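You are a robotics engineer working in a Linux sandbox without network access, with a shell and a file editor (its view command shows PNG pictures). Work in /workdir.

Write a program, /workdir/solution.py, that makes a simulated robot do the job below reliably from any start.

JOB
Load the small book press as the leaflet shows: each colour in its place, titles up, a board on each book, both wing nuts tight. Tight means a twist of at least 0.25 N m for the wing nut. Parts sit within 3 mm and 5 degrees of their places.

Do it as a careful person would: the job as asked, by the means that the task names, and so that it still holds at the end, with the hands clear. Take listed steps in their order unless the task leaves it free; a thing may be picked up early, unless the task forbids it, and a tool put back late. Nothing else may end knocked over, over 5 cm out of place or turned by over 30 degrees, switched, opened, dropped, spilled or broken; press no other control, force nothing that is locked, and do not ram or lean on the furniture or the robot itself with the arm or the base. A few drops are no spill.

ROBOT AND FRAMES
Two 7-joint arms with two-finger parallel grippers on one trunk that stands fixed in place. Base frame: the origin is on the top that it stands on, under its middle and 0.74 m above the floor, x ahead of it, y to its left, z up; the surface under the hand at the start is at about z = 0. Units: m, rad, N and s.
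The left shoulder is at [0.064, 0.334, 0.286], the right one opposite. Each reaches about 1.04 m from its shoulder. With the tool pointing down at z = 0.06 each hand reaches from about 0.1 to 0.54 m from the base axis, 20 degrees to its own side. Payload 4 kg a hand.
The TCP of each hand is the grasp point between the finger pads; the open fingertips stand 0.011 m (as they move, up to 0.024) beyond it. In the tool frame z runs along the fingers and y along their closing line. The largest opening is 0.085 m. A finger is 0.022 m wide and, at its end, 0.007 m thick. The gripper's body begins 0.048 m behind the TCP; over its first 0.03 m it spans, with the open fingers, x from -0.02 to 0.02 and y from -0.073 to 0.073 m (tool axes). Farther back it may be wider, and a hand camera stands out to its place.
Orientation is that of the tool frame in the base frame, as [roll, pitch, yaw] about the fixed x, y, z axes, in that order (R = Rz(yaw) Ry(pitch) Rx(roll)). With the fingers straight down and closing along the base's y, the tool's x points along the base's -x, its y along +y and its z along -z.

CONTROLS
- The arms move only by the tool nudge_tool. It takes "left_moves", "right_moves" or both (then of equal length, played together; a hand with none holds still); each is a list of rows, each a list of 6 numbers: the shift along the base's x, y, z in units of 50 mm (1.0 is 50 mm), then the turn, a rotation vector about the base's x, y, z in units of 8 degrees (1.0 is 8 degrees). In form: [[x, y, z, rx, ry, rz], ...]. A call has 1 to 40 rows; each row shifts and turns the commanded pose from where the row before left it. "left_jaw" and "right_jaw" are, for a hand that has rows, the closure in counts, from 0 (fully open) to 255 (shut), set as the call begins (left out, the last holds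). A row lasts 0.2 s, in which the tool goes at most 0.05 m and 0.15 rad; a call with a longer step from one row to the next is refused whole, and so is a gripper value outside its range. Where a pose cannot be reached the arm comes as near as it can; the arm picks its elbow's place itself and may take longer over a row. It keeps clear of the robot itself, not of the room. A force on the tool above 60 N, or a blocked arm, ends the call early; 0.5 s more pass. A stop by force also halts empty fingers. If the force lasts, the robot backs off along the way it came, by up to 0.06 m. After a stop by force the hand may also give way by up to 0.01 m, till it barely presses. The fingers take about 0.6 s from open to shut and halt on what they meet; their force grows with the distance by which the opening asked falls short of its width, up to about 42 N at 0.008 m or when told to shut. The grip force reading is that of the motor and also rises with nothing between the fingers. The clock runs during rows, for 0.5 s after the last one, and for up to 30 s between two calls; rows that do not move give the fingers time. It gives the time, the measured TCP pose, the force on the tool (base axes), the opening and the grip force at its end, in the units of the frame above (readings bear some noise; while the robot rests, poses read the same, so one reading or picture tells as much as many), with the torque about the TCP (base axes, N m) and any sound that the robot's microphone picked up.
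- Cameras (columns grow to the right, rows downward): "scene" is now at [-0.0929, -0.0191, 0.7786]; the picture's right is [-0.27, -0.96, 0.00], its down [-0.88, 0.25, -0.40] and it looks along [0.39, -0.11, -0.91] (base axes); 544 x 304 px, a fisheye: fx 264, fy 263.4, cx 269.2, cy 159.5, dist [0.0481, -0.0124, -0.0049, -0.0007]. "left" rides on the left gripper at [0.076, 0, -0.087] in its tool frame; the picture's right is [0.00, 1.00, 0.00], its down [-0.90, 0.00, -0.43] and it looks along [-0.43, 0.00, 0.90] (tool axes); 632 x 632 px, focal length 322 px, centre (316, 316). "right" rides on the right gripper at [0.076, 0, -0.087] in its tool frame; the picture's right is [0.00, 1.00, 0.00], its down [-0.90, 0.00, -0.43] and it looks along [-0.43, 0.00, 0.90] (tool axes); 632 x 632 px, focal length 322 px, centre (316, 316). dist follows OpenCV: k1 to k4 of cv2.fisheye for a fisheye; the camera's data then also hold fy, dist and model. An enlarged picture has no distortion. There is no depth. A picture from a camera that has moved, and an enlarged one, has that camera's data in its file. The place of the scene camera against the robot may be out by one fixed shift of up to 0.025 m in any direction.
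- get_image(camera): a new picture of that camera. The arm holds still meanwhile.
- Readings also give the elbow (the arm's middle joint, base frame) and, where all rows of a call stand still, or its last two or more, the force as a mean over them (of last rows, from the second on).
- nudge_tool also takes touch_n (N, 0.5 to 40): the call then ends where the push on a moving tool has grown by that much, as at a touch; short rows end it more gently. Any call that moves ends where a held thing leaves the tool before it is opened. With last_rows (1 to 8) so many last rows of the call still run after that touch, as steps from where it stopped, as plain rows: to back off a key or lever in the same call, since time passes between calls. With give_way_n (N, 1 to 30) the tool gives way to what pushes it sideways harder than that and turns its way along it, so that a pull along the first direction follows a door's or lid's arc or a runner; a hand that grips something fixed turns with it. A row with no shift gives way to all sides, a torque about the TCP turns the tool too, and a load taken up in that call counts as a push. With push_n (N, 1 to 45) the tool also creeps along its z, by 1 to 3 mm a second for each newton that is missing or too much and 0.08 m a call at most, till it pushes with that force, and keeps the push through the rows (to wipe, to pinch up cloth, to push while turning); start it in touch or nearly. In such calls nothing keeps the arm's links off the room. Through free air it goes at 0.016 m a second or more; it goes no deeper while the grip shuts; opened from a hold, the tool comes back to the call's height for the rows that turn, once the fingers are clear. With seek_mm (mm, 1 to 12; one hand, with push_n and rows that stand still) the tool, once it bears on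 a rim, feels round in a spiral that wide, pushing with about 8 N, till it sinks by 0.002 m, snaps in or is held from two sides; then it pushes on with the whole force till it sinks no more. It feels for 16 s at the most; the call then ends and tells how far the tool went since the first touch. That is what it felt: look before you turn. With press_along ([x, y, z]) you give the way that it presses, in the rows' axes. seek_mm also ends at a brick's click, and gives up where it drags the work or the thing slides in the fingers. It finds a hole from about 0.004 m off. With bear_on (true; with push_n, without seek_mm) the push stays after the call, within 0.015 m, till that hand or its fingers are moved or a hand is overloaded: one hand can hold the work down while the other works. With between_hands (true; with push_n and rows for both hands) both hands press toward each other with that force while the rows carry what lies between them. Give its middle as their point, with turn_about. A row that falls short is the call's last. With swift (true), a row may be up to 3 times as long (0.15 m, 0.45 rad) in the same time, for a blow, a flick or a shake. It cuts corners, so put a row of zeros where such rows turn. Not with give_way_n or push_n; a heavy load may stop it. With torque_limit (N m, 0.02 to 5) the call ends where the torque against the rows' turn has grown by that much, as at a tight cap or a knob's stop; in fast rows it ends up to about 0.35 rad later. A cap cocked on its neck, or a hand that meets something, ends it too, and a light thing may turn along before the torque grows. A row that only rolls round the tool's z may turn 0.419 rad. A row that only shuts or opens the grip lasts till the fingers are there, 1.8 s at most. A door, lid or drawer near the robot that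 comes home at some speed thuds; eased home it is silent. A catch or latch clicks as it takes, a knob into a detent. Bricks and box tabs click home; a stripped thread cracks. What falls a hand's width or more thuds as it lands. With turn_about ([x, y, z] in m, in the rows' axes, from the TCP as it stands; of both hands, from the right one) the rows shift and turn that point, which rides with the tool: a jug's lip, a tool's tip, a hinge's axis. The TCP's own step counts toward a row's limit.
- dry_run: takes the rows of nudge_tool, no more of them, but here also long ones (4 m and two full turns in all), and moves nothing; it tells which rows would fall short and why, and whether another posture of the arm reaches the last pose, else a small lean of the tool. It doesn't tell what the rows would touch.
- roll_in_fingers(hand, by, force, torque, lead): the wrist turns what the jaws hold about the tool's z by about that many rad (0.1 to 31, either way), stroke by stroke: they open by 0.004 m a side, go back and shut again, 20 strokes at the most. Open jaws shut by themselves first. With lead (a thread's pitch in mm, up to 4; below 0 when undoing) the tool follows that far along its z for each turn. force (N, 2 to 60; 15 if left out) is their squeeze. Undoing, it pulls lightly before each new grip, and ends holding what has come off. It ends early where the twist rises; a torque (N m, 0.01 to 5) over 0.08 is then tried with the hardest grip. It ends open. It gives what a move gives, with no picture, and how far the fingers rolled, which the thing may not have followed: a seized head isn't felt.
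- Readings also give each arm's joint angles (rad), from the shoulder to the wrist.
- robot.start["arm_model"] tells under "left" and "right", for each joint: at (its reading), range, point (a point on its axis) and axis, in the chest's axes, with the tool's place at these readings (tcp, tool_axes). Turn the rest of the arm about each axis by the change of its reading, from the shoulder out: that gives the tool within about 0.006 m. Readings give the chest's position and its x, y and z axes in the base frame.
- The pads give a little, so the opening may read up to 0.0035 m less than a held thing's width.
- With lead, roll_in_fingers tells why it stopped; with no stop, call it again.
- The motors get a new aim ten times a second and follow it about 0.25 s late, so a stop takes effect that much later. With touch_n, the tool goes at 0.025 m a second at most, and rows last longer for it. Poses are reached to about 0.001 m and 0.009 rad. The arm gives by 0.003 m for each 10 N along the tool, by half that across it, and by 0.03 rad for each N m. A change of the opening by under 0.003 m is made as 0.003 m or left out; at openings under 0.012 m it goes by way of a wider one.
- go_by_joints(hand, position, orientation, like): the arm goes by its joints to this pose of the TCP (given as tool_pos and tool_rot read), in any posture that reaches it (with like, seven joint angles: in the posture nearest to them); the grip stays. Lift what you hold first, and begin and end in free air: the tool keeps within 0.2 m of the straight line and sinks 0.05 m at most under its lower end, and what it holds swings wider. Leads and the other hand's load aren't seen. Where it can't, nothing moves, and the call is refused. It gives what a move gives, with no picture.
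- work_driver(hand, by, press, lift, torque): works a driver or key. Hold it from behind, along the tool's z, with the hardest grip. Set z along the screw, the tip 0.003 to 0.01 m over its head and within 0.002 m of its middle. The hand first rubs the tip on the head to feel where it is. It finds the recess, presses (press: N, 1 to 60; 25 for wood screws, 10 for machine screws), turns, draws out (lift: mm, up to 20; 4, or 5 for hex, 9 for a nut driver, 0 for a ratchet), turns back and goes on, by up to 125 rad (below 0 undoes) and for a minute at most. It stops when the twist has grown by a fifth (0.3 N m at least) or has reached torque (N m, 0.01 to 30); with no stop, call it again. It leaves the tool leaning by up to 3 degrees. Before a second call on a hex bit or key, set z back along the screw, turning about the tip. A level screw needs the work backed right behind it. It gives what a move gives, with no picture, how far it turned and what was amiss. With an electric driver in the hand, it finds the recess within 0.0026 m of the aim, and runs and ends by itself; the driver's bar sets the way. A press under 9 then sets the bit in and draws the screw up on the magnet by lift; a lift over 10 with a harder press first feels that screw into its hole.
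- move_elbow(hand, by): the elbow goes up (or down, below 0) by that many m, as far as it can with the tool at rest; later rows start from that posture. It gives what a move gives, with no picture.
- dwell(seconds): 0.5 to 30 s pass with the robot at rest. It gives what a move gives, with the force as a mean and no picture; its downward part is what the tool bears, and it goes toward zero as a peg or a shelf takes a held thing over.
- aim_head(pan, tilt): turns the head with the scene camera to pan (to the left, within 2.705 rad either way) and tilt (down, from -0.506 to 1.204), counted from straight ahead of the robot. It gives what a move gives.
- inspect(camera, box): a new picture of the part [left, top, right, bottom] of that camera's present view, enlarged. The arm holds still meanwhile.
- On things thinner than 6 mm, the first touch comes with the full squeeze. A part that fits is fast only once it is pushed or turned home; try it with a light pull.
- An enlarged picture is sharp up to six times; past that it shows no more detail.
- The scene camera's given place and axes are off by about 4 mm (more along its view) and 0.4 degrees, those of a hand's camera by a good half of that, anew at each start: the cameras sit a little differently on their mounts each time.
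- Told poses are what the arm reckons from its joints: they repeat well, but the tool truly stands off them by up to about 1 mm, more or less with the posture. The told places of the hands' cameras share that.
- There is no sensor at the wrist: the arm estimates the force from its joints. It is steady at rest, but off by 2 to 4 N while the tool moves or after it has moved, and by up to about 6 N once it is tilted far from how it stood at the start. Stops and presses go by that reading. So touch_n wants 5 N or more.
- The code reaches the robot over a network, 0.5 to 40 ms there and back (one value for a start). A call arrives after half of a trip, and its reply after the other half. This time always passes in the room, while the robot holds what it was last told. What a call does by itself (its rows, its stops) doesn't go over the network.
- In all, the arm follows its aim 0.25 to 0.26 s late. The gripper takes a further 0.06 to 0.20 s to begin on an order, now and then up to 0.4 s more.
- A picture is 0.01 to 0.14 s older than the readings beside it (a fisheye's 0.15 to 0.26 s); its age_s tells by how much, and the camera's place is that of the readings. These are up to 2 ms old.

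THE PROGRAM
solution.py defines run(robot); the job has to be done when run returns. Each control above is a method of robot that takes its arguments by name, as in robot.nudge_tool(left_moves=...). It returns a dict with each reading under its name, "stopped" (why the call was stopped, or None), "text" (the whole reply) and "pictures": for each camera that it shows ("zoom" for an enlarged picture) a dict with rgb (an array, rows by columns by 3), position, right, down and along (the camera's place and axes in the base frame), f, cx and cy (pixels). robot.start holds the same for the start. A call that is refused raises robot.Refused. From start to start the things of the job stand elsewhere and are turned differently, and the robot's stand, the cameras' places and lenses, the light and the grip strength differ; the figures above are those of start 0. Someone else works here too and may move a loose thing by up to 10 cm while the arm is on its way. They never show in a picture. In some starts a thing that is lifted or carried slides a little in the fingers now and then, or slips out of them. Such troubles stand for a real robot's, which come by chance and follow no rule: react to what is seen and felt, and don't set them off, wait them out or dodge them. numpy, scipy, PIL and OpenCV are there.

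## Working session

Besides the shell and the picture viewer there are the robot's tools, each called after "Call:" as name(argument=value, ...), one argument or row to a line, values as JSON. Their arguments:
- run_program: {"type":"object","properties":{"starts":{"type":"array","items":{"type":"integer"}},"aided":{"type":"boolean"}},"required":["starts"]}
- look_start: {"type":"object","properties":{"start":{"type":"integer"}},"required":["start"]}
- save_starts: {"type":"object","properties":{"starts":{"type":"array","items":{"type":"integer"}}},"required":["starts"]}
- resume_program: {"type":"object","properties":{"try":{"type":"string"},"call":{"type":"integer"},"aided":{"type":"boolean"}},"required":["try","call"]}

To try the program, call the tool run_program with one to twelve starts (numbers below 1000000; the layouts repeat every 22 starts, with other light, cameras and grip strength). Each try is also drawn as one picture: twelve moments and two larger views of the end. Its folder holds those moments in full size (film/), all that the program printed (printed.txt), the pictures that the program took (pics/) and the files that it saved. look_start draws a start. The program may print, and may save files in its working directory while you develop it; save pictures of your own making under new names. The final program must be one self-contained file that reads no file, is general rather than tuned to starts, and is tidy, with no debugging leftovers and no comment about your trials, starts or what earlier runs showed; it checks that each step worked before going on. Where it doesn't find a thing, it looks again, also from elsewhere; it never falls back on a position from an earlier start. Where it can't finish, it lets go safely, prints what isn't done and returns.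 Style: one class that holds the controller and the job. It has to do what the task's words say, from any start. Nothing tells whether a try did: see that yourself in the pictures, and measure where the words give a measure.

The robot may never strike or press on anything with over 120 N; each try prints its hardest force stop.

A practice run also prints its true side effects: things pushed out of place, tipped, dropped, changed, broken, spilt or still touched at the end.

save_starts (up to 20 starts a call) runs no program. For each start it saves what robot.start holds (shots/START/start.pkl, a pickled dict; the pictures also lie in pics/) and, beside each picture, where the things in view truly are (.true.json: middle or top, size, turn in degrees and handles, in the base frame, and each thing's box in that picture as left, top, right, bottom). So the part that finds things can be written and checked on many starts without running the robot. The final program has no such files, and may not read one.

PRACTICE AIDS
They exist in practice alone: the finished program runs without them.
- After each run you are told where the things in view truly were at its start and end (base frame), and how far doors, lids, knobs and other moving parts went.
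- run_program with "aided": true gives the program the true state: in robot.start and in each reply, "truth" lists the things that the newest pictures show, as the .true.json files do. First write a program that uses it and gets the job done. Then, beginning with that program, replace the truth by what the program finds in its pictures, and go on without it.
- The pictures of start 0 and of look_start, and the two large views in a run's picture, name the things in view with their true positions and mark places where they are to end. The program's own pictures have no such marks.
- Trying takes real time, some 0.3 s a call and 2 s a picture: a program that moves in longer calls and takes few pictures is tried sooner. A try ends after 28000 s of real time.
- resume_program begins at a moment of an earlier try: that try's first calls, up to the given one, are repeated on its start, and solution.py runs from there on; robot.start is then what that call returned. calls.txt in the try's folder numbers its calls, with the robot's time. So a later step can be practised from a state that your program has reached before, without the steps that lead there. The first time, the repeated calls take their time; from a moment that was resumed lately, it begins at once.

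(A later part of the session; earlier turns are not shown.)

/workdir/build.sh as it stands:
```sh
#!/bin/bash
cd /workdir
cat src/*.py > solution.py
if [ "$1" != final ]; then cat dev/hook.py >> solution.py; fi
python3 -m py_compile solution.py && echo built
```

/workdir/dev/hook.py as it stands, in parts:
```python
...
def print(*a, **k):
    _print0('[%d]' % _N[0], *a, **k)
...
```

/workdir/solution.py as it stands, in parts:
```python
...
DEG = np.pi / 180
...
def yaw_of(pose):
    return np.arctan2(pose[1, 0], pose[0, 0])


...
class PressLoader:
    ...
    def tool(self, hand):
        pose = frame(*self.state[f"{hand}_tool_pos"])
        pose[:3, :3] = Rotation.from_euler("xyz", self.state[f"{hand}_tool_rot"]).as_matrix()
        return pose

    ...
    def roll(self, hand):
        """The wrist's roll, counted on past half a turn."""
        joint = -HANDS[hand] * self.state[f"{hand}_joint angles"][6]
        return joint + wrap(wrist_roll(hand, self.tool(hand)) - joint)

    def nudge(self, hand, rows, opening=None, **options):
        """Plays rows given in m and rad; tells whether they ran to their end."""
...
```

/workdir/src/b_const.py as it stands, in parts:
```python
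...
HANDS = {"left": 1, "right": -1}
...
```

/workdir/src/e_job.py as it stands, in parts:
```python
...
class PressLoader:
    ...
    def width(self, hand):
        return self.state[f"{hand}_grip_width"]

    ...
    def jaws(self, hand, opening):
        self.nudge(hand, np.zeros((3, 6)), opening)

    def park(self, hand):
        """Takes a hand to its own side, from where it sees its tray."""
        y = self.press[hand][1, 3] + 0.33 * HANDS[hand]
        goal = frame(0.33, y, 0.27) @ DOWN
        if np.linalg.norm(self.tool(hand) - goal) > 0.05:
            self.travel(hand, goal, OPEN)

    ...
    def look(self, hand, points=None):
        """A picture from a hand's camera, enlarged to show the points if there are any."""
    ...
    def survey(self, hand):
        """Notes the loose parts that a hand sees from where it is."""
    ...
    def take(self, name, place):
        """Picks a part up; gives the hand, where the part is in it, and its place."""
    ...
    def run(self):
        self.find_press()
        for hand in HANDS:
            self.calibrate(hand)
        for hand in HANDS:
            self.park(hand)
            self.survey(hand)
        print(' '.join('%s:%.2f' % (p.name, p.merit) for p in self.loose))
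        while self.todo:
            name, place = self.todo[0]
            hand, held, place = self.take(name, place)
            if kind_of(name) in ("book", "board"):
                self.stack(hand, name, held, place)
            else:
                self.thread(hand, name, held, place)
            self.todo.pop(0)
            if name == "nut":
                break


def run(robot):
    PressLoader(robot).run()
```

View /workdir/dev/m.png

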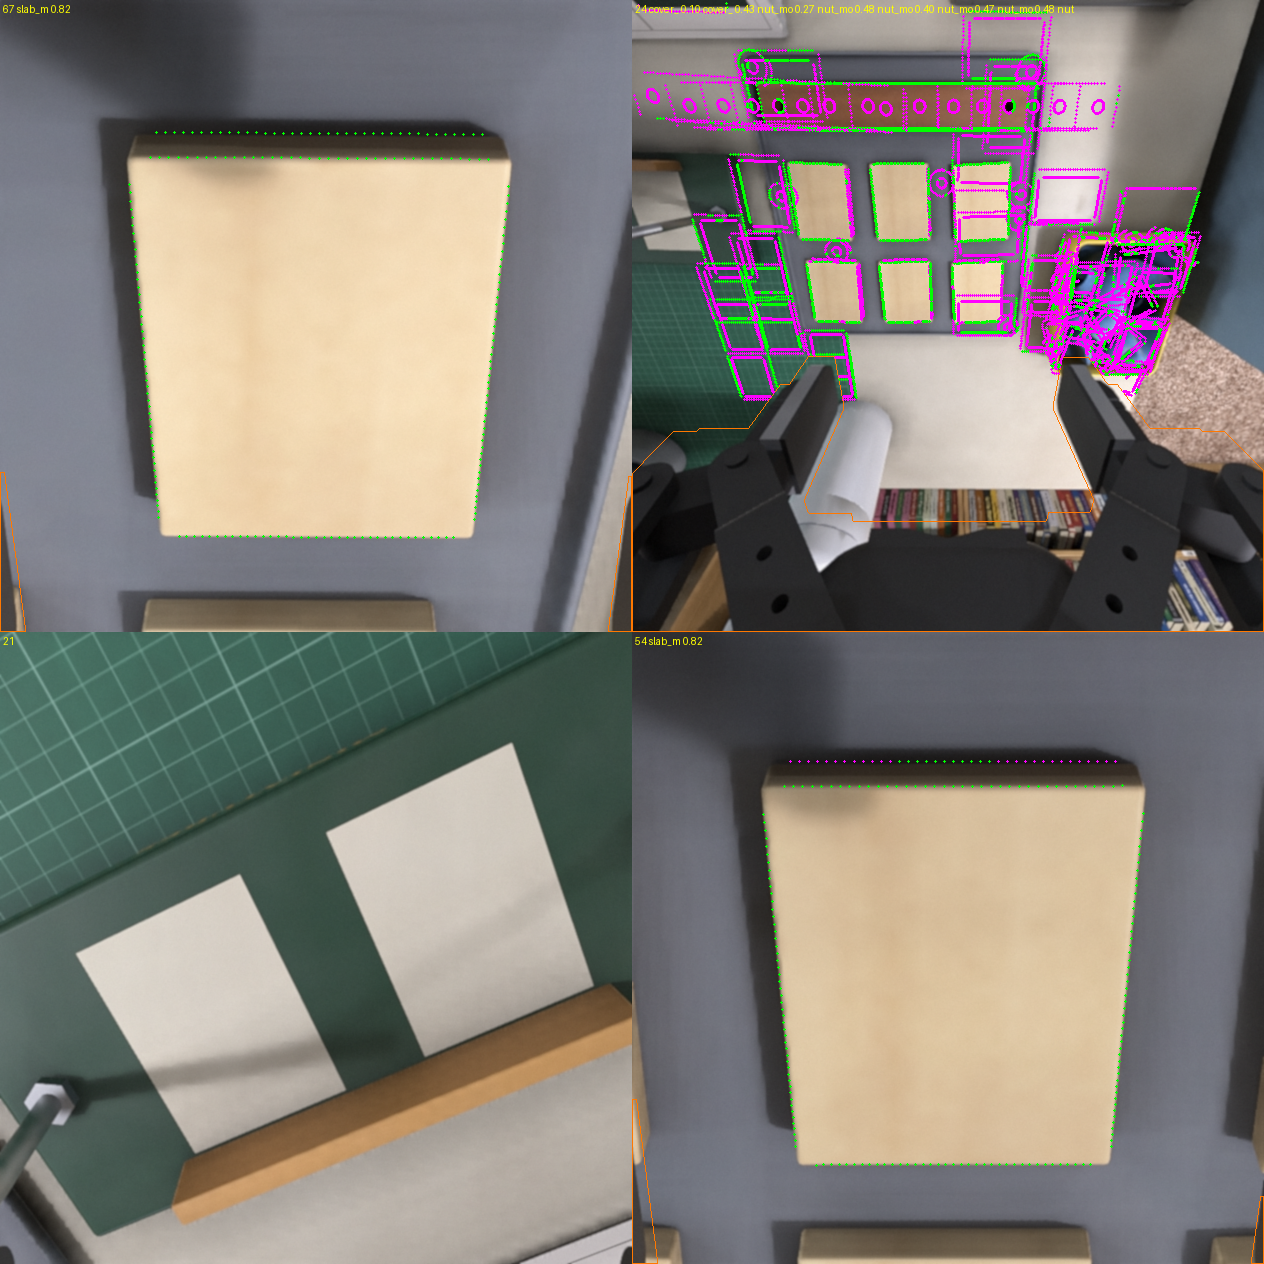

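```bash
cd /workdir && python3 - <<'E'
p='src/e_job.py'
s=open(p).read()
s=s.replace("""            hand, held, place = self.take(name, place)
            if kind_of""","""            try:
                hand, held, place = self.take(name, place)
            except Failed as failure:
                print(failure)
                self.loose = []
                for hand in HANDS:
                    self.jaws(hand, self.width(hand) + 0.01)
                    self.park(hand)
                    self.survey(hand)
                continue
            if kind_of""")
s=s.replace("""            if name == "nut":
                break
""","""            if name == "nut":
                self.look(hand)
                break
""")
open(p,'w').write(s)
E
./build.sh
```

```text
built
```

Call:
run_program(
  starts=[0],
  aided=true,
)

```text
start 0: the program ran to its end; ended at 424 s after 258 calls; force stops 0; side effects: mini nut1 is still touched; picture: runs/011_start0/film.png
truly, at the start (base frame, m): small book press middle [0.363, -0.128, 0.066], turned -91.0 degrees; miniature book middle [0.37, 0.17, 0.011], turned -88.0 degrees; pressing board middle [0.272, -0.328, 0.009], turned -92.0 degrees; miniature book middle [0.272, 0.252, 0.011], turned -93.0 degrees; pressing board middle [0.272, -0.41, 0.009], turned -89.0 degrees; miniature book middle [0.272, 0.088, 0.011], turned -89.0 degrees; pressing board middle [0.272, -0.492, 0.009], turned -87.0 degrees; miniature book middle [0.37, 0.088, 0.011], turned -88.0 degrees; pressing board middle [0.37, -0.328, 0.009], turned -92.0 degrees; miniature book middle [0.272, 0.17, 0.011], turned -93.0 degrees; pressing board middle [0.37, -0.41, 0.009], turned -89.0 degrees; miniature book middle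 [0.37, 0.252, 0.011], turned -89.0 degrees; pressing board middle [0.37, -0.492, 0.009], turned -87.0 degrees; press beam middle [0.453, -0.41, 0.013], turned -90.0 degrees; steel collar middle [0.45, 0.195, 0.009], turned -90.0 degrees; steel collar middle [0.45, 0.145, 0.009], turned -90.0 degrees
truly, at the end (base frame, m): small book press middle [0.363, -0.128, 0.066], turned -91.0 degrees; pressing board middle [0.362, -0.17, 0.086], turned -91.0 degrees; miniature book middle [0.363, -0.17, 0.029], turned -91.0 degrees; pressing board middle [0.365, -0.086, 0.086], turned -91.0 degrees; miniature book middle [0.363, -0.17, 0.052], turned -91.0 degrees; pressing board middle [0.363, -0.17, 0.063], turned -91.0 degrees; miniature book middle [0.362, -0.17, 0.075], turned -91.0 degrees; pressing board middle [0.362, -0.171, 0.04], turned -92.0 degrees; press beam middle [0.363, -0.128, 0.099], turned 88.0 degrees; steel collar middle [0.366, -0.027, 0.113], turned -122.0 degrees; steel collar middle [0.36, -0.231, 0.113], turned -92.0 degrees; wing nut middle [0.45, 0.255, 0.016], turned -90.0 degrees; wing nut middle [0.365, -0.027, 0.139], turned -90.0 degrees; book tray middle [0.355, 0.17, 0.005], turned -90.0 degrees; leaflet middle [0.6, -0.107, 0.133], turned -90.0 degrees; board tray middle [0.355, -0.41, 0.005], turned -90.0 degrees
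[24] board:0.85 board:0.80 black:0.80 yellow:0.73 board:0.71 red:0.68 blue:0.68 green:0.66 beam:0.66 purple:0.65 board:0.65 board:0.64 board:0.64 nut:0.50 collar:0.34 nut:0.33 board:0.31 green:0.25 blue:0.25 green:0.24 blue:0.24 board:0.23 collar:0.23 board:0.21 green:0.21 green:0.21 board:0.20 board:0.19 black:0.18 collar:0.18 green:0.18 collar:0.17 board:0.17 nut:0.16 green:0.15 collar:0.14 beam:0.14 board:0.13 collar:0.13 collar:0.12
[37] red short 3.2 err [-0.6 -0.2  0.6] 0.1 sup 0.88 0.94
[50] blue short 2.6 err [-0.3  0.7  0.3] 0.4 sup 0.69 0.88
[66] board short 2.8 err [-0.2  0.5  0.7] -0.3 sup 0.78 0.82
[70] the fingers met something on the way to the board
[91] board short 3.2 err [-0.6  0.3  1. ] -0.2 sup 0.66 0.83
[105] green short 2.9 err [0.4 1.3 0.3] 0.0 sup 0.82 0.98
[118] yellow short 2.9 err [0.2 1.  0.2] -0.1 sup 0.86 0.98
[133] board short 3.2 err [ 1.2 -0.9 -0.1] -0.3 sup 0.86 0.86
[148] board short 3.4 err [ 0.7 -1.2  0.6] -0.1 sup 0.87 1.00
[162] purple short 2.4 err [1.  0.6 0.1] 0.1 sup 0.88 0.97
[175] black short 2.7 err [ 0.8 -0.1 -0. ] 0.1 sup 0.91 0.93
[190] board short 2.7 err [-0.  -1.6  0.2] -0.3 sup 0.86 0.93
[203] board short 2.9 err [-0.1 -0.3  0.3] 0.0 sup 0.91 1.00
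[213] beam tip short -0.1 [-0.8, 2.2, 0.6]
[215] beam seat short 3.0 [-1.7, 0.4, 4.2]
[228] collar tip short 0.4 [0.2, -0.7, 1.3]
[230] collar seat short 1.2 [-1.8, -0.2, 2.7]
[242] collar tip short 0.6 [-0.8, 0.8, 0.6]
[244] collar seat short 1.5 [0.1, -0.7, 3.0]
[257] nut tip short -0.5 [0.3, -0.4, 0.3]
calls 258 cpu 12
```

```bash
cd /workdir && python3 dev/rep.py 011 l 203 258 | cut -c1-200;  python3 dev/rep.py 011 c3 $(python3 dev/rep.py 011 l 203 258 | grep -E "inspect|get_im" | cut -d' ' -f1 | tr '\n' ' ')
```

```text
203 inspect {'camera': 'right', 'box': [67, 72, 441, 446]} 
204 r 19 d [  67.5 -238.5  -71. ] [ -8.7  -6.4 -88.2] {'right_jaw': 123} -> [ 453.4 -410.3  101.2] [ 1.797e+02  1.000e-01 -9.010e+01] w44.0 F [-0.3, 1.0, 0.5] T [-0.11, -0.2, 0.2] 
205 inspect {'camera': 'right', 'box': [80, 8, 548, 476]} 
206 r 3 d [ -0.6   0.5 -43.7] [-0.1 -0.3  0.2] {} -> [ 452.  -410.    58.2] [-179.9    0.   -90. ] w44.0 F [0.7, 2.6, 0.9] T [-0.25, 0.05, 0.17] 
207 r 10 d [  0.8   0.2 -26.7] [-0.   0.1  0.1] {'touch_n': 7} -> [ 452.8 -409.7   30.5] [-179.9    0.   -89.6] w44.0 F [0.7, 0.6, 1.1] T [0.0, 0.07, 0.17] 
208 r 3 d [0. 0. 0.] [0. 0. 0.] {'right_jaw': 183} -> [ 452.7 -409.8   30.6] [180.    0.  -89.6] w34.0 F [0.0, 0.7, 2.1] T [0.32, -0.06, 0.18] 
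209 r 32 d [-54.3 281.1 140. ] [  0.    0.  178.8] {} -> [ 398.2 -129.   170.4] [ 1.80e+02 -1.00e-01  8.91e+01] w34.0 F [0.0, -0.1, -1.6] T [0.07, -0.2, 0.13] 
210 get_image {'camera': 'right'} 
211 inspect {'camera': 'right', 'box': [74, 0, 314, 240]} 
212 r 3 d [-35.2  -0.1  -4.4] [ 0.1 -0.   0. ] {} -> [ 362.9 -129.1  165.9] [ 1.799e+02 -1.000e-01  8.910e+01] w34.0 F [0.3, 0.4, -3.3] T [0.06, -0.11, 0.21] 
213 r 15 d [  0.1  -0.  -13.9] [0.1 0.1 0. ] {'touch_n': 7} -> [ 362.7 -128.9  151.9] [ 1.80e+02 -1.00e-01  8.91e+01] w34.0 F [-0.8, 2.2, 0.6] T [-0.17, -0.21, 0.2] 
214 r 11 d [  0.3  -0.2 -29.9] [ 0.1 -0.   0. ] {'touch_n': 10} -> [ 362.9 -129.6  122.5] [ 1.80e+02 -1.00e-01  8.91e+01] w34.0 F [-1.5, 0.2, -1.3] T [0.04, -0.33, 0.11] 
215 r 10 d [ 0.1  0.5 -8.5] [ 0.1 -0.   0. ] {'touch_n': 7} -> [ 363.2 -128.5  117. ] [-1.799e+02 -1.000e-01  8.910e+01] w34.0 F [-1.7, 0.4, 4.2] T [-0.23, -0.16, 0.22] 
216 r 3 d [0. 0. 0.] [0. 0. 0.] {'right_jaw': 123} -> [ 363.1 -128.4  117.1] [-1.799e+02 -1.000e-01  8.920e+01] w44.0 F [-0.6, 1.7, -0.7] T [-0.08, -0.21, 0.24] 
217 r 5 d [ 0.  0. 70.] [-0.  0. -0.] {} -> [ 363.  -128.2  184.4] [180.   -0.6  89.2] w44.0 F [0.5, 0.4, 0.4] T [-0.06, -0.06, 0.03] 
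218 r 15 d [ -33.  -330.1   85.6] [ -0.5   0.6 -89.2] {'right_jaw': 0} -> [ 330.4 -458.4  270.3] [-1.797e+02  2.000e-01  1.000e-01] w85.2 F [-0.4, 2.6, -1.3] T [-0.29, -0.12, 0.01] 
219 l 10 d [ 120.3   -7.  -170.4] [ -0.1  -0.2 -29.9] {'left_jaw': 153} -> [449.7 194.4  99.3] [ 1.799e+02 -1.000e-01 -2.990e+01] w34.0 F [-1.5, -0.7, 1.8] T [0.01, 0.01, -0.11] 
220 inspect {'camera': 'left', 'box': [257, 237, 383, 363]} 
221 l 3 d [ -0.2   0.4 -52.7] [ 0.1  0.1 -0.1] {} -> [450.2 195.3  45.9] [179.9   0.2 -30.4] w34.0 F [0.0, 0.3, 2.2] T [0.0, 0.03, 0.01] 
222 l 7 d [ -0.7  -0.5 -16.3] [-0.  -0.2  0.4] {'touch_n': 7} -> [449.5 194.5  30. ] [-180.    -0.3  -29.9] w34.0 F [-0.4, -0.3, 0.5] T [0.1, 0.25, 0.21] 
223 l 3 d [0. 0. 0.] [0. 0. 0.] {'left_jaw': 213} -> [449.5 194.5  30. ] [-180.    -0.3  -29.9] w24.0 F [-0.5, -0.4, 0.7] T [0.1, 0.24, 0.21] 
224 l 16 d [-103.4 -186.1  141.2] [  0.    0.  -31.4] {} -> [346.3   8.3 171.2] [-179.9   -0.3  -61.1] w24.0 F [-1.7, -0.5, 0.2] T [0.19, -0.1, 0.0] 
225 inspect {'camera': 'left', 'box': [219, 217, 425, 423]} 
226 l 3 d [ 19.  -34.4  -4.3] [-0.1 -0.1 -0.3] {} -> [364.5 -26.6 167.1] [-179.8   -0.4  -61.6] w24.0 F [-1.3, 0.2, -0.2] T [0.2, 0.04, -0.02] 
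227 l 2 d [ 0.8  0.5 -5.2] [-0.1  0.1  0.3] {} -> [365.6 -26.3 161.5] [-179.8   -0.4  -61.1] w24.0 F [-0.2, -0.5, 0.3] T [0.09, 0.2, 0.02] 
228 l 10 d [-0.3  0.2 -8.6] [-0.1  0.1 -0.3] {'touch_n': 7} -> [365.5 -26.3 153.3] [-179.8   -0.3  -61.6] w24.0 F [0.2, -0.7, 1.3] T [0.2, 0.16, 0.08] 
229 l 6 d [ -0.2   0.2 -12.4] [-0.2  0.   0.3] {'touch_n': 10} -> [366.  -26.3 140.2] [179.8  -0.7 -61.1] w24.0 F [-0.9, -0.5, -0.2] T [0.23, 0.06, 0.14] 
230 l 9 d [-0.7  0.2 -7.3] [ 0.4 -0.1 -0.3] {'touch_n': 7} -> [365.4 -26.  134.1] [-179.8   -0.3  -61.6] w24.0 F [-1.8, -0.2, 2.7] T [0.16, -0.05, 0.15] 
231 l 3 d [0. 0. 0.] [0. 0. 0.] {'left_jaw': 153} -> [364.7 -25.6 133.3] [-179.8   -0.3  -61.6] w34.0 F [-1.3, -0.7, 1.0] T [0.16, -0.19, 0.0] 
232 l 5 d [ 0.  0. 70.] [ 0. -0.  0.] {} -> [364.7 -25.8 204.1] [-179.8   -0.4  -61.6] w34.0 F [-1.6, 0.2, 0.9] T [0.17, -0.12, -0.07] 
233 l 11 d [  85.   169.3 -104.9] [0.3 0.4 1.6] {'left_jaw': 153} -> [450.3 143.1  98.2] [-179.8    0.3  -60. ] w34.0 F [-0.7, -0.7, 0.2] T [0.15, 0.03, -0.04] 
234 inspect {'camera': 'left', 'box': [259, 237, 387, 365]} 
235 l 3 d [ -0.9   1.8 -51.7] [-0.4  0.  -0. ] {} -> [448.4 145.1  46.3] [ 1.797e+02  1.000e-01 -6.000e+01] w34.0 F [-0.4, -0.1, 0.6] T [0.05, 0.05, -0.05] 
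236 l 7 d [  1.   -0.2 -16.8] [ 0.1 -0.3 -0. ] {'touch_n': 7} -> [450.  144.8  29.2] [-179.9   -0.3  -60. ] w34.0 F [-0.7, -1.5, 1.6] T [0.3, 0.12, 0.1] 
237 l 3 d [0. 0. 0.] [0. 0. 0.] {'left_jaw': 213} -> [450.  144.8  29.1] [-179.9   -0.3  -60. ] w24.0 F [-0.6, -1.4, 1.5] T [0.29, 0.13, 0.1] 
238 l 20 d [-108.1 -340.2  141.3] [ 0.   0.  -1.4] {} -> [ 342.2 -194.9  170.9] [179.9  -0.2 -61.3] w24.0 F [-0.9, -0.5, -0.8] T [0.18, -0.06, 0.06] 
239 inspect {'camera': 'left', 'box': [221, 217, 429, 425]} 
240 l 3 d [ 18.8 -35.6  -5.1] [-0.1 -0.4 -0.1] {} -> [ 361.3 -230.8  165.5] [-179.7   -0.5  -61.4] w24.0 F [-1.2, 0.3, -1.0] T [0.07, 0.1, 0.32] 
241 l 2 d [-0.3  0.3 -4.7] [0.1 0.1 0. ] {} -> [ 361.  -230.1  160.4] [-179.7   -0.5  -61.4] w24.0 F [0.0, 0.3, 0.3] T [0.14, 0.2, 0.2] 
242 l 10 d [-0.  -0.4 -8.6] [0.1 0.1 0. ] {'touch_n': 7} -> [ 361.  -230.3  152.4] [-179.7   -0.5  -61.4] w24.0 F [-0.8, 0.8, 0.6] T [0.18, -0.04, 0.26] 
243 l 6 d [ -0.   -0.2 -12.6] [0.1 0.1 0. ] {'touch_n': 10} -> [ 361.1 -230.1  139.5] [-179.7   -0.5  -61.4] w24.0 F [-1.0, 0.3, 0.8] T [0.01, -0.01, -0.02] 
244 l 9 d [-0.1 -0.4 -7.7] [0.1 0.1 0. ] {'touch_n': 7} -> [ 361.1 -230.8  133.3] [-179.7   -0.2  -61.4] w24.0 F [0.1, -0.7, 3.0] T [0.24, 0.26, -0.04] 
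245 l 3 d [0. 0. 0.] [0. 0. 0.] {'left_jaw': 153} -> [ 361.1 -230.7  131.3] [-179.7   -0.2  -61.4] w33.6 F [-0.2, -1.1, 1.7] T [0.24, 0.3, -0.13] 
246 l 5 d [ 0.  0. 70.] [ 0. -0. -0.] {} -> [ 360.8 -230.6  201. ] [-1.797e+02 -1.000e-01 -6.140e+01] w34.0 F [0.2, -0.1, 0.5] T [0.05, 0.1, -0.03] 
247 l 15 d [  88.8  314.4 -100.8] [  0.    0.3 -31.7] {'left_jaw': 163} -> [450.   84.1 100.7] [ 1.799e+02  1.000e-01 -9.310e+01] w30.8 F [-0.7, -0.3, -0.3] T [-0.01, 0.01, 0.09] 
248 inspect {'camera': 'left', 'box': [250, 232, 396, 378]} 
249 l 3 d [ -0.2   1.2 -37.6] [-0.1 -0.1  2.4] {} -> [449.7  85.2  62.9] [179.8   0.2 -90.9] w30.8 F [-0.7, 0.7, 0.9] T [0.03, 0.0, 0.04] 
250 l 12 d [  0.1   0.1 -32.4] [-0.2 -0.2  0.2] {'touch_n': 7} -> [449.7  85.   31.4] [-179.7    0.   -90.4] w30.8 F [-1.6, -0.3, 0.7] T [0.17, 0.02, 0.1] 
251 l 3 d [0. 0. 0.] [0. 0. 0.] {'left_jaw': 223} -> [449.7  85.   31.2] [-179.7    0.   -90.4] w20.8 F [-1.6, -0.7, 0.7] T [0.2, 0.1, 0.14] 
252 l 13 d [-83.6 -71.8 141.7] [ 0.  -0.  -0.7] {} -> [366.1  12.7 172.7] [-179.7    0.   -91.3] w20.8 F [-0.2, -1.0, 0.8] T [0.31, 0.12, 0.21] 
253 inspect {'camera': 'left', 'box': [205, 224, 445, 464]} 
254 l 3 d [ -0.8 -39.6  -4.2] [0.1 0.1 0.1] {} -> [364.8 -26.6 168.3] [-179.7    0.   -91.3] w20.8 F [-0.7, 0.1, -0.3] T [-0.02, 0.02, -0.01] 
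255 l 2 d [ 0.5 -0.3 -4.8] [0.1 0.1 0.1] {} -> [365.8 -27.  164.1] [-179.8    0.   -90.7] w20.8 F [-0.2, -0.2, -0.2] T [0.08, 0.02, 0.19] 
256 l 2 d [-0.5  0.1 -0.6] [ 0.1 -0.  -0.5] {} -> [365.7 -26.9 163.8] [-179.8    0.   -91.3] w20.8 F [-0.1, 0.2, -0.1] T [0.15, 0.11, 0.17] 
257 l 11 d [-0.4 -0.  -9.3] [ 0.1 -0.   0.1] {'touch_n': 7} -> [365.3 -26.2 154. ] [-1.798e+02  1.000e-01 -9.120e+01] w20.8 F [0.3, -0.4, 0.3] T [0.34, 0.06, 0.12] 
258 get_image {'camera': 'left'} 
```

View /workdir/dev/m.png

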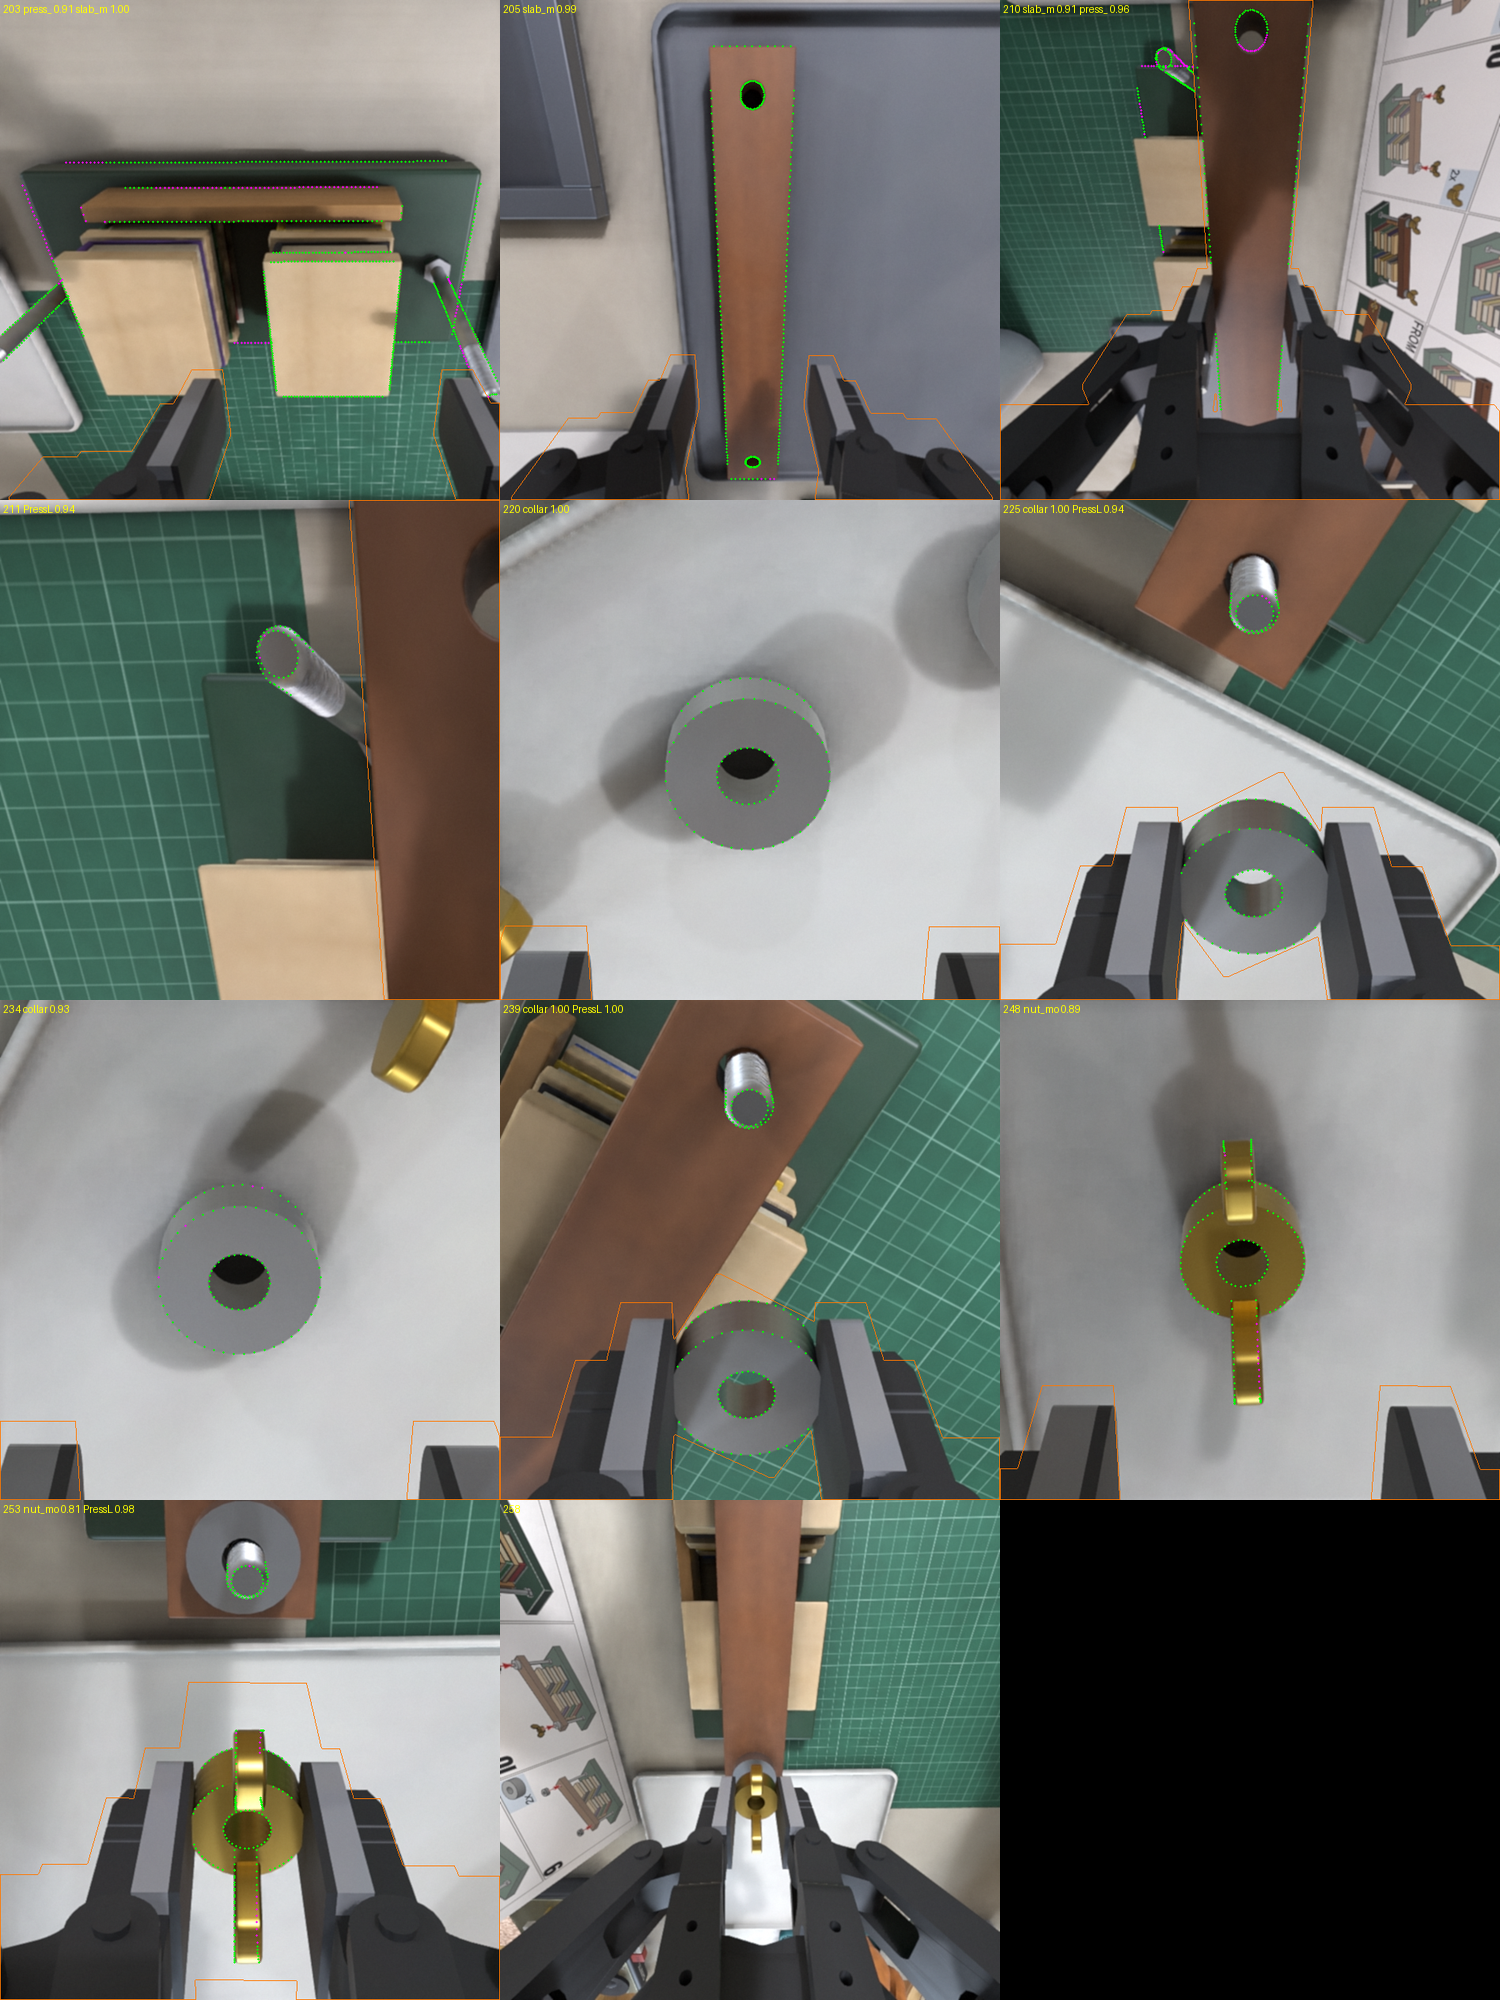

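```bash
cd /workdir && cat > dev/exp1.py <<'E'
class X(PressLoader):
    def __init__(s,robot):
        s.robot,s.state=robot,robot.start
    def rep(s,tag,h='left'):
        st=s.state; T=s.tool(h)
        tr=st.get('truth'); 
        print(tag,np.round(T[:3,3]*1000,1),'yaw %.0f roll %.2f j7 %.2f'%(yaw_of(T)/DEG,s.roll(h),st[h+'_joint angles'][6]),'w %.1f'%(s.width(h)*1000),'F',st[h+'_contact_force'],'T',st[h+'_wrist_torque'],'t %.0f'%st['clock'],(st['stopped'] or '')[:110],[k+':'+str(st[k]) for k in st if 'sound' in k or 'hear' in k])
    def truth(s):
        r=s.robot.get_image(camera='left'); th=r['truth']; th=th['things'] if isinstance(th,dict) else th
        print('   ',[(t['name'][:9],t['centre'],t['yaw'],t['tilt']) for t in th if 'nut' in t['name'] or 'book press' in t['name']])
def run(robot):
    x=X(robot); h='left'
    x.nudge(h,np.zeros((2,6))); x.rep('start')
    for k in range(4):
        ok=x.nudge(h,[[0,0,-0.001,0,0,0]]*3+[[0]*6],touch_n=6); x.rep('down')
        if not ok or x.state[h+'_contact_force'][2]>3: break
    x.truth()
    # wind the wrist up with the nut held, then turn clockwise
    x.nudge(h,[[0,0,0,0,0,0.314]]*6+[[0]*6]*2,torque_limit=0.2); x.rep('ccw')
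    for k in range(8):
        x.nudge(h,[[0,0,-0.0000625,0,0,-np.pi/10]]*10+[[0]*6]*2,0.01,torque_limit=0.2); x.rep('cw')
        if k in (0,3): x.truth()
        x.nudge(h,np.zeros((3,6)),0.058)
        x.nudge(h,[[0,0,0,0,0,np.pi/8]]*8+[[0]*6]); x.rep('  back')
        x.nudge(h,np.zeros((3,6)),0.01); x.rep('  shut')
    x.truth()
    print(x.state['text'][:1500])
E
cat src/*.py dev/exp1.py > solution.py
```

```text
(no output)
```

Call:
resume_program(
  try="011_start0",
  call=257,
  aided=true,
)

```text
start 0: the program ran to its end; ended at 503 s after 39 calls; force stops 0; side effects: mini nut1 is still touched; picture: runs/012_start0/film.png
truly, at the start (base frame, m): small book press middle [0.363, -0.128, 0.066], turned -91.0 degrees; miniature book middle [0.37, 0.17, 0.011], turned -88.0 degrees; pressing board middle [0.272, -0.328, 0.009], turned -92.0 degrees; miniature book middle [0.272, 0.252, 0.011], turned -93.0 degrees; pressing board middle [0.272, -0.41, 0.009], turned -89.0 degrees; miniature book middle [0.272, 0.088, 0.011], turned -89.0 degrees; pressing board middle [0.272, -0.492, 0.009], turned -87.0 degrees; miniature book middle [0.37, 0.088, 0.011], turned -88.0 degrees; pressing board middle [0.37, -0.328, 0.009], turned -92.0 degrees; miniature book middle [0.272, 0.17, 0.011], turned -93.0 degrees; pressing board middle [0.37, -0.41, 0.009], turned -89.0 degrees; miniature book middle [0.37, 0.252, 0.011], turned -89.0 degrees; pressing board middle [0.37, -0.492, 0.009], turned -87.0 degrees; press beam middle [0.453, -0.41, 0.013], turned -90.0 degrees; steel collar middle [0.45, 0.195, 0.009], turned -90.0 degrees; steel collar middle [0.45, 0.145, 0.009], turned -90.0 degrees
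truly, at the end (base frame, m): small book press middle [0.363, -0.128, 0.066], turned -91.0 degrees; miniature book middle [0.364, -0.085, 0.029], turned -91.0 degrees; pressing board middle [0.362, -0.17, 0.086], turned -92.0 degrees; miniature book middle [0.363, -0.17, 0.029], turned -91.0 degrees; pressing board middle [0.366, -0.085, 0.063], turned -92.0 degrees; miniature book middle [0.366, -0.086, 0.052], turned -91.0 degrees; pressing board middle [0.366, -0.085, 0.086], turned -92.0 degrees; miniature book middle [0.364, -0.17, 0.052], turned -91.0 degrees; pressing board middle [0.363, -0.169, 0.063], turned -92.0 degrees; miniature book middle [0.365, -0.086, 0.075], turned -91.0 degrees; pressing board middle [0.364, -0.086, 0.04], turned -91.0 degrees; miniature book middle [0.362, -0.17, 0.075], turned -91.0 degrees; pressing board middle [0.362, -0.171, 0.04], turned -92.0 degrees; press beam middle [0.364, -0.128, 0.099], turned 88.0 degrees; steel collar middle [0.366, -0.026, 0.113], turned -122.0 degrees; steel collar middle [0.36, -0.23, 0.113], turned -92.0 degrees
0.8 F [-0.7, 0.0, 2.4] T [0.38, 0.02, 0.18] t 467  []
cw [365.5 -26.  148.6] yaw 109 roll -3.52 j7 2.54 w 20.4 F [-2.5, 1.7, 0.8] T [0.15, 0.06, 0.08] t 470  []
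  back [365.6 -26.5 147.9] yaw -71 roll -0.38 j7 0.72 w 58.4 F [-0.6, -0.9, 1.1] T [0.1, 0.1, -0.12] t 474  []
  shut [365.9 -26.3 147.3] yaw -71 roll -0.38 j7 0.72 w 20.4 F [-1.7, -0.7, 2.0] T [0.47, -0.16, 0.07] t 476  []
cw [365.9 -25.7 146.6] yaw 108 roll -3.52 j7 2.56 w 20.4 F [-5.6, -1.3, 0.0] T [0.3, -0.1, 0.16] t 479  []
  back [365.3 -25.8 146.1] yaw -71 roll -0.38 j7 0.75 w 58.4 F [-0.7, -1.0, 0.1] T [0.45, -0.12, 0.02] t 484  []
  shut [365.8 -25.6 147.2] yaw -71 roll -0.38 j7 0.74 w 20.4 F [2.1, -0.7, -0.3] T [0.32, 0.06, -0.04] t 486  []
cw [365.9 -25.7 147. ] yaw -111 roll -1.07 j7 1.11 w 20.4 F [0.1, 0.3, 0.7] T [0.02, -0.06, -0.18] t 487 stopped in row 3 (left hand): the torque grew by the amount asked; the commanded pose is now the measured one []
  back [365.8 -26.  147.2] yaw 69 roll 2.07 j7 -1.29 w 58.4 F [-0.8, -1.3, 0.6] T [0.17, -0.04, 0.24] t 492  []
  shut [365.7 -25.9 147.3] yaw 69 roll 2.07 j7 -1.29 w 20.4 F [-1.6, -1.0, 0.7] T [0.15, 0.12, 0.13] t 493  []
cw [365.9 -25.5 146.6] yaw -111 roll -1.07 j7 0.38 w 20.4 F [-4.0, 1.7, 1.5] T [0.31, 0.04, -0.04] t 496  []
  back [365.3 -26.2 146.4] yaw 69 roll 2.07 j7 -1.32 w 58.4 F [-0.6, 0.4, -0.2] T [0.11, 0.12, -0.09] t 501  []
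  shut [365.7 -25.7 146.3] yaw 69 roll 2.07 j7 -1.32 w 20.4 F [-2.5, 0.2, 2.2] T [0.12, 0.03, 0.07] t 503  []
    [('small boo', [0.363, -0.128, 0.066], -91.0, 0), ('wing nut', [0.45, 0.255, 0.016], -90.0, 0)]
clock: 503.1
left_tool_pos: [0.3657, -0.0257, 0.1463]
left_tool_rot: [-3.136, 0.003, 1.204]
left_contact_force: [-2.5, 0.2, 2.2]
left_mean force: [-1.65, 0.13, 1.66]
left_wrist_torque: [0.12, 0.03, 0.07]
left_grip_width: 0.0204
left_grip_force: 37.9
left_joint angles: [1.553, 0.834, 1.23, 1.698, -0.836, 1.239, -1.323]
left_elbow: [0.075, 0.015, 0.5641]
right_tool_pos: [0.3304, -0.4583, 0.2703]
right_tool_rot: [-3.138, 0.003, 0.003]
right_contact_force: [0.0, 2.7, -0.4]
right_mean force: [-0.03, 2.68, -0.36]
right_wrist_torque: [-0.3, 0.0, 0.03]
right_grip_width: 0.0852
right_grip_force: 0.0
right_joint angles: [-0.288, 0.026, 0.166, 1.958, -0.007, 1.162, 0.461]
right_elbow: [0.0701, -0.3387, 0.7058]
left joints allow a turn about the tool's z of: [6.109, -1.92]
chest position: [0.0001, -0.0001, 0.2859]
chest axes: [[1.0, 0.0, 0.0], [0.0, 1.0, 0.0], [0.0, 0.0, 1.0]]
head pan, tilt: [-0.278, 1.155]
```

```bash
cd /workdir && head -24 runs/012_start0/printed.txt | cut -c1-220
```

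```text
start [365.1 -26.4 154.1] yaw -91 roll -0.72 j7 0.87 w 20.8 F [0.3, -0.1, 0.1] T [0.34, 0.06, 0.12] t 425  []
down [365.4 -26.1 152.6] yaw -91 roll -0.72 j7 0.88 w 20.8 F [-0.3, -0.3, 0.1] T [0.26, 0.01, 0.19] t 427 stopped in row 4 (left hand): the force on the tool changed by as much as was asked; the commanded pose now li []
    [('small boo', [0.363, -0.128, 0.066], -91.0, 0), ('wing nut', [0.45, 0.255, 0.016], -90.0, 0)]
ccw [365.5 -26.  152.9] yaw -71 roll -0.37 j7 0.69 w 20.8 F [1.0, -0.4, 1.0] T [0.11, 0.02, 0.26] t 428 stopped in row 3 (left hand): the torque grew by the amount asked; the commanded pose is now the measured one []
cw [365.7 -26.2 152.3] yaw 108 roll -3.52 j7 2.56 w 20.8 F [-4.0, -0.9, -0.5] T [0.02, 0.23, 0.25] t 431  []
    [('small boo', [0.363, -0.128, 0.066], -91.0, 0), ('wing nut', [0.45, 0.255, 0.016], -90.0, 0)]
  back [365.6 -25.4 151.9] yaw -71 roll -0.38 j7 0.74 w 57.6 F [0.1, 0.0, 1.6] T [0.04, 0.26, 0.03] t 435  []
  shut [365.5 -25.4 151.8] yaw -71 roll -0.38 j7 0.74 w 20.8 F [-0.4, -0.1, 1.9] T [0.06, 0.19, 0.05] t 437  []
cw [365.7 -26.4 151.2] yaw 109 roll -3.51 j7 2.54 w 20.8 F [-1.5, -0.7, 0.4] T [0.14, 0.02, 0.11] t 442  []
  back [365.2 -26.6 150.6] yaw -71 roll -0.38 j7 0.71 w 58.8 F [-0.9, 0.1, 0.9] T [0.13, -0.03, 0.16] t 446  []
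  shut [365.5 -26.3 150.5] yaw -71 roll -0.37 j7 0.71 w 20.8 F [0.5, 0.6, 0.6] T [0.16, 0.06, 0.21] t 448  []
cw [365.6 -26.  150.1] yaw 109 roll -3.52 j7 2.56 w 20.8 F [-5.0, -0.1, 1.3] T [-0.09, -0.07, 0.05] t 451  []
  back [365.6 -26.2 149.2] yaw -71 roll -0.38 j7 0.74 w 58.8 F [-1.5, 0.2, -0.4] T [0.0, -0.16, 0.2] t 456  []
  shut [365.3 -25.8 149.1] yaw -72 roll -0.38 j7 0.74 w 20.8 F [-2.3, 2.0, 0.2] T [-0.14, -0.04, 0.17] t 457  []
cw [366.  -26.4 148.6] yaw 109 roll -3.52 j7 2.55 w 20.8 F [-3.0, -1.7, 0.6] T [0.34, 0.06, 0.13] t 461  []
    [('small boo', [0.363, -0.128, 0.066], -91.0, 0), ('wing nut', [0.45, 0.255, 0.016], -90.0, 0)]
  back [364.6 -25.9 149.2] yaw -71 roll -0.38 j7 0.73 w 58.4 F [-0.8, -0.8, 0.6] T [0.21, -0.05, 0.15] t 465  []
  shut [365.4 -25.9 149.3] yaw -71 roll -0.38 j7 0.73 w 20.8 F [-0.7, 0.0, 2.4] T [0.38, 0.02, 0.18] t 467  []
cw [365.5 -26.  148.6] yaw 109 roll -3.52 j7 2.54 w 20.4 F [-2.5, 1.7, 0.8] T [0.15, 0.06, 0.08] t 470  []
  back [365.6 -26.5 147.9] yaw -71 roll -0.38 j7 0.72 w 58.4 F [-0.6, -0.9, 1.1] T [0.1, 0.1, -0.12] t 474  []
  shut [365.9 -26.3 147.3] yaw -71 roll -0.38 j7 0.72 w 20.4 F [-1.7, -0.7, 2.0] T [0.47, -0.16, 0.07] t 476  []
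cw [365.9 -25.7 146.6] yaw 108 roll -3.52 j7 2.56 w 20.4 F [-5.6, -1.3, 0.0] T [0.3, -0.1, 0.16] t 479  []
  back [365.3 -25.8 146.1] yaw -71 roll -0.38 j7 0.75 w 58.4 F [-0.7, -1.0, 0.1] T [0.45, -0.12, 0.02] t 484  []
  shut [365.8 -25.6 147.2] yaw -71 roll -0.38 j7 0.74 w 20.4 F [2.1, -0.7, -0.3] T [0.32, 0.06, -0.04] t 486  []
```

View /workdir/runs/012_start0/film.png

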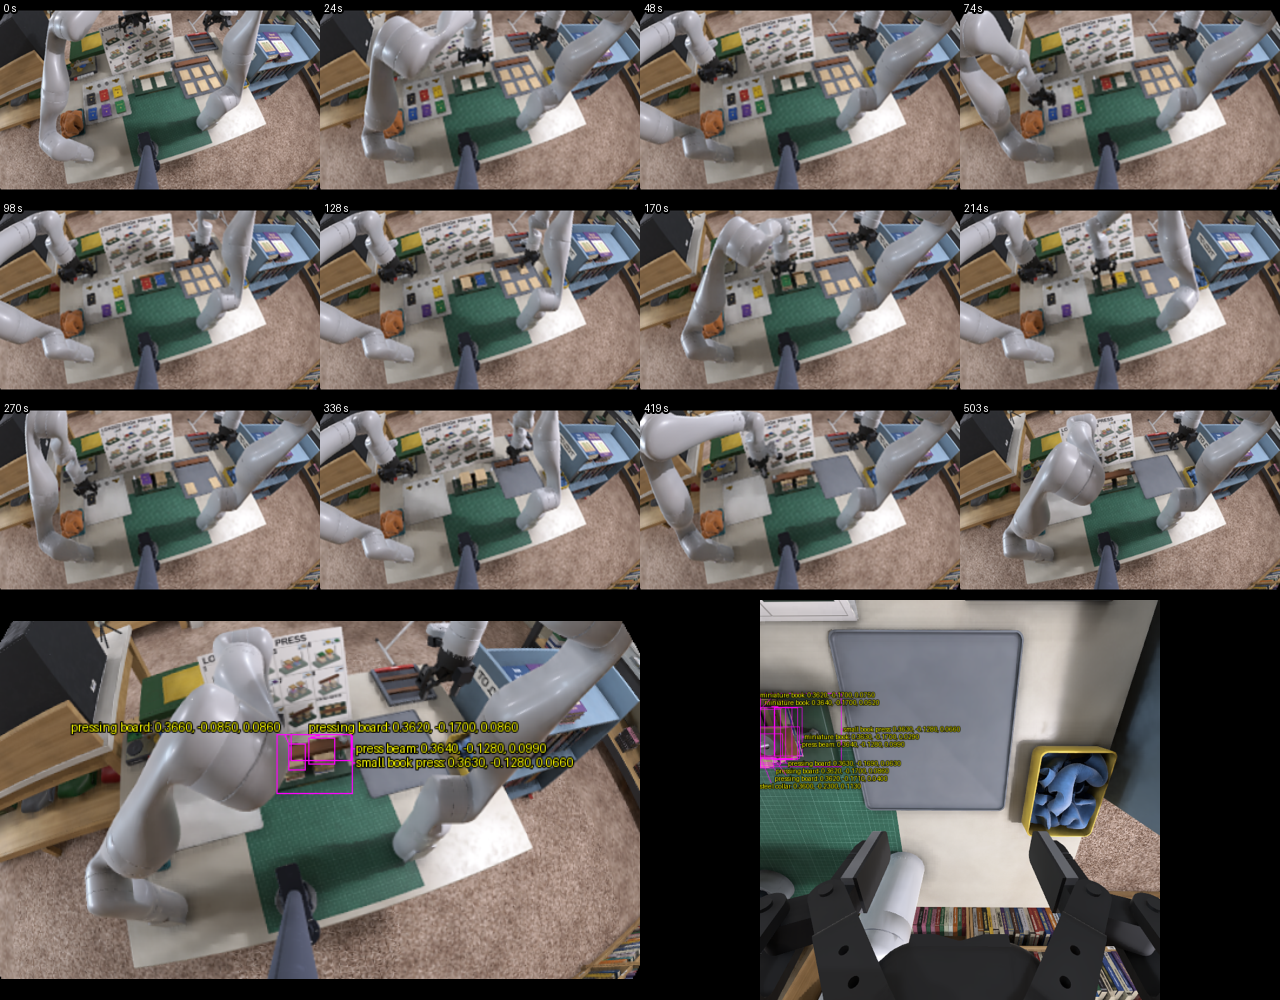

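```bash
cd /workdir && tail -3 runs/012_start0/calls.txt; python3 - <<'E'
s=open('dev/exp1.py').read()
s=s[:s.index('def run(')]
open('dev/xbase.py','w').write(s)
E
cat > dev/exp2.py <<'E'
def run(robot):
    x=X(robot); h='left'
    x.nudge(h,np.zeros((2,6))); x.rep('start')
    done=False
    for k in range(7):
        ok=x.nudge(h,[[0,0,-0.0000625/2,0,0,-np.pi/20]]*20+[[0]*6]*2,0.0,torque_limit=0.45); x.rep('cw')
        if not ok: break
        x.nudge(h,np.zeros((3,6)),0.058)
        x.nudge(h,[[0,0,0,0,0,np.pi/8]]*8+[[0]*6])
        x.nudge(h,np.zeros((3,6)),0.0); x.rep('  shut')
    x.robot.inspect(camera='left',box=[236,300,396,460])
    for k in range(25):
        x.nudge(h,[[0,0,0,0,0,-0.035]]*2+[[0]*6]*2); x.rep('step')
        if k%8==7: x.robot.inspect(camera='left',box=[236,300,396,460]); x.truth()
        if abs(x.state['left_wrist_torque'][2])>2.5: break
E
cat src/*.py dev/xbase.py dev/exp2.py > solution.py
```

```text
294 501.4 s nudge_tool
295 503.1 s nudge_tool
296 503.1 s get_image
```

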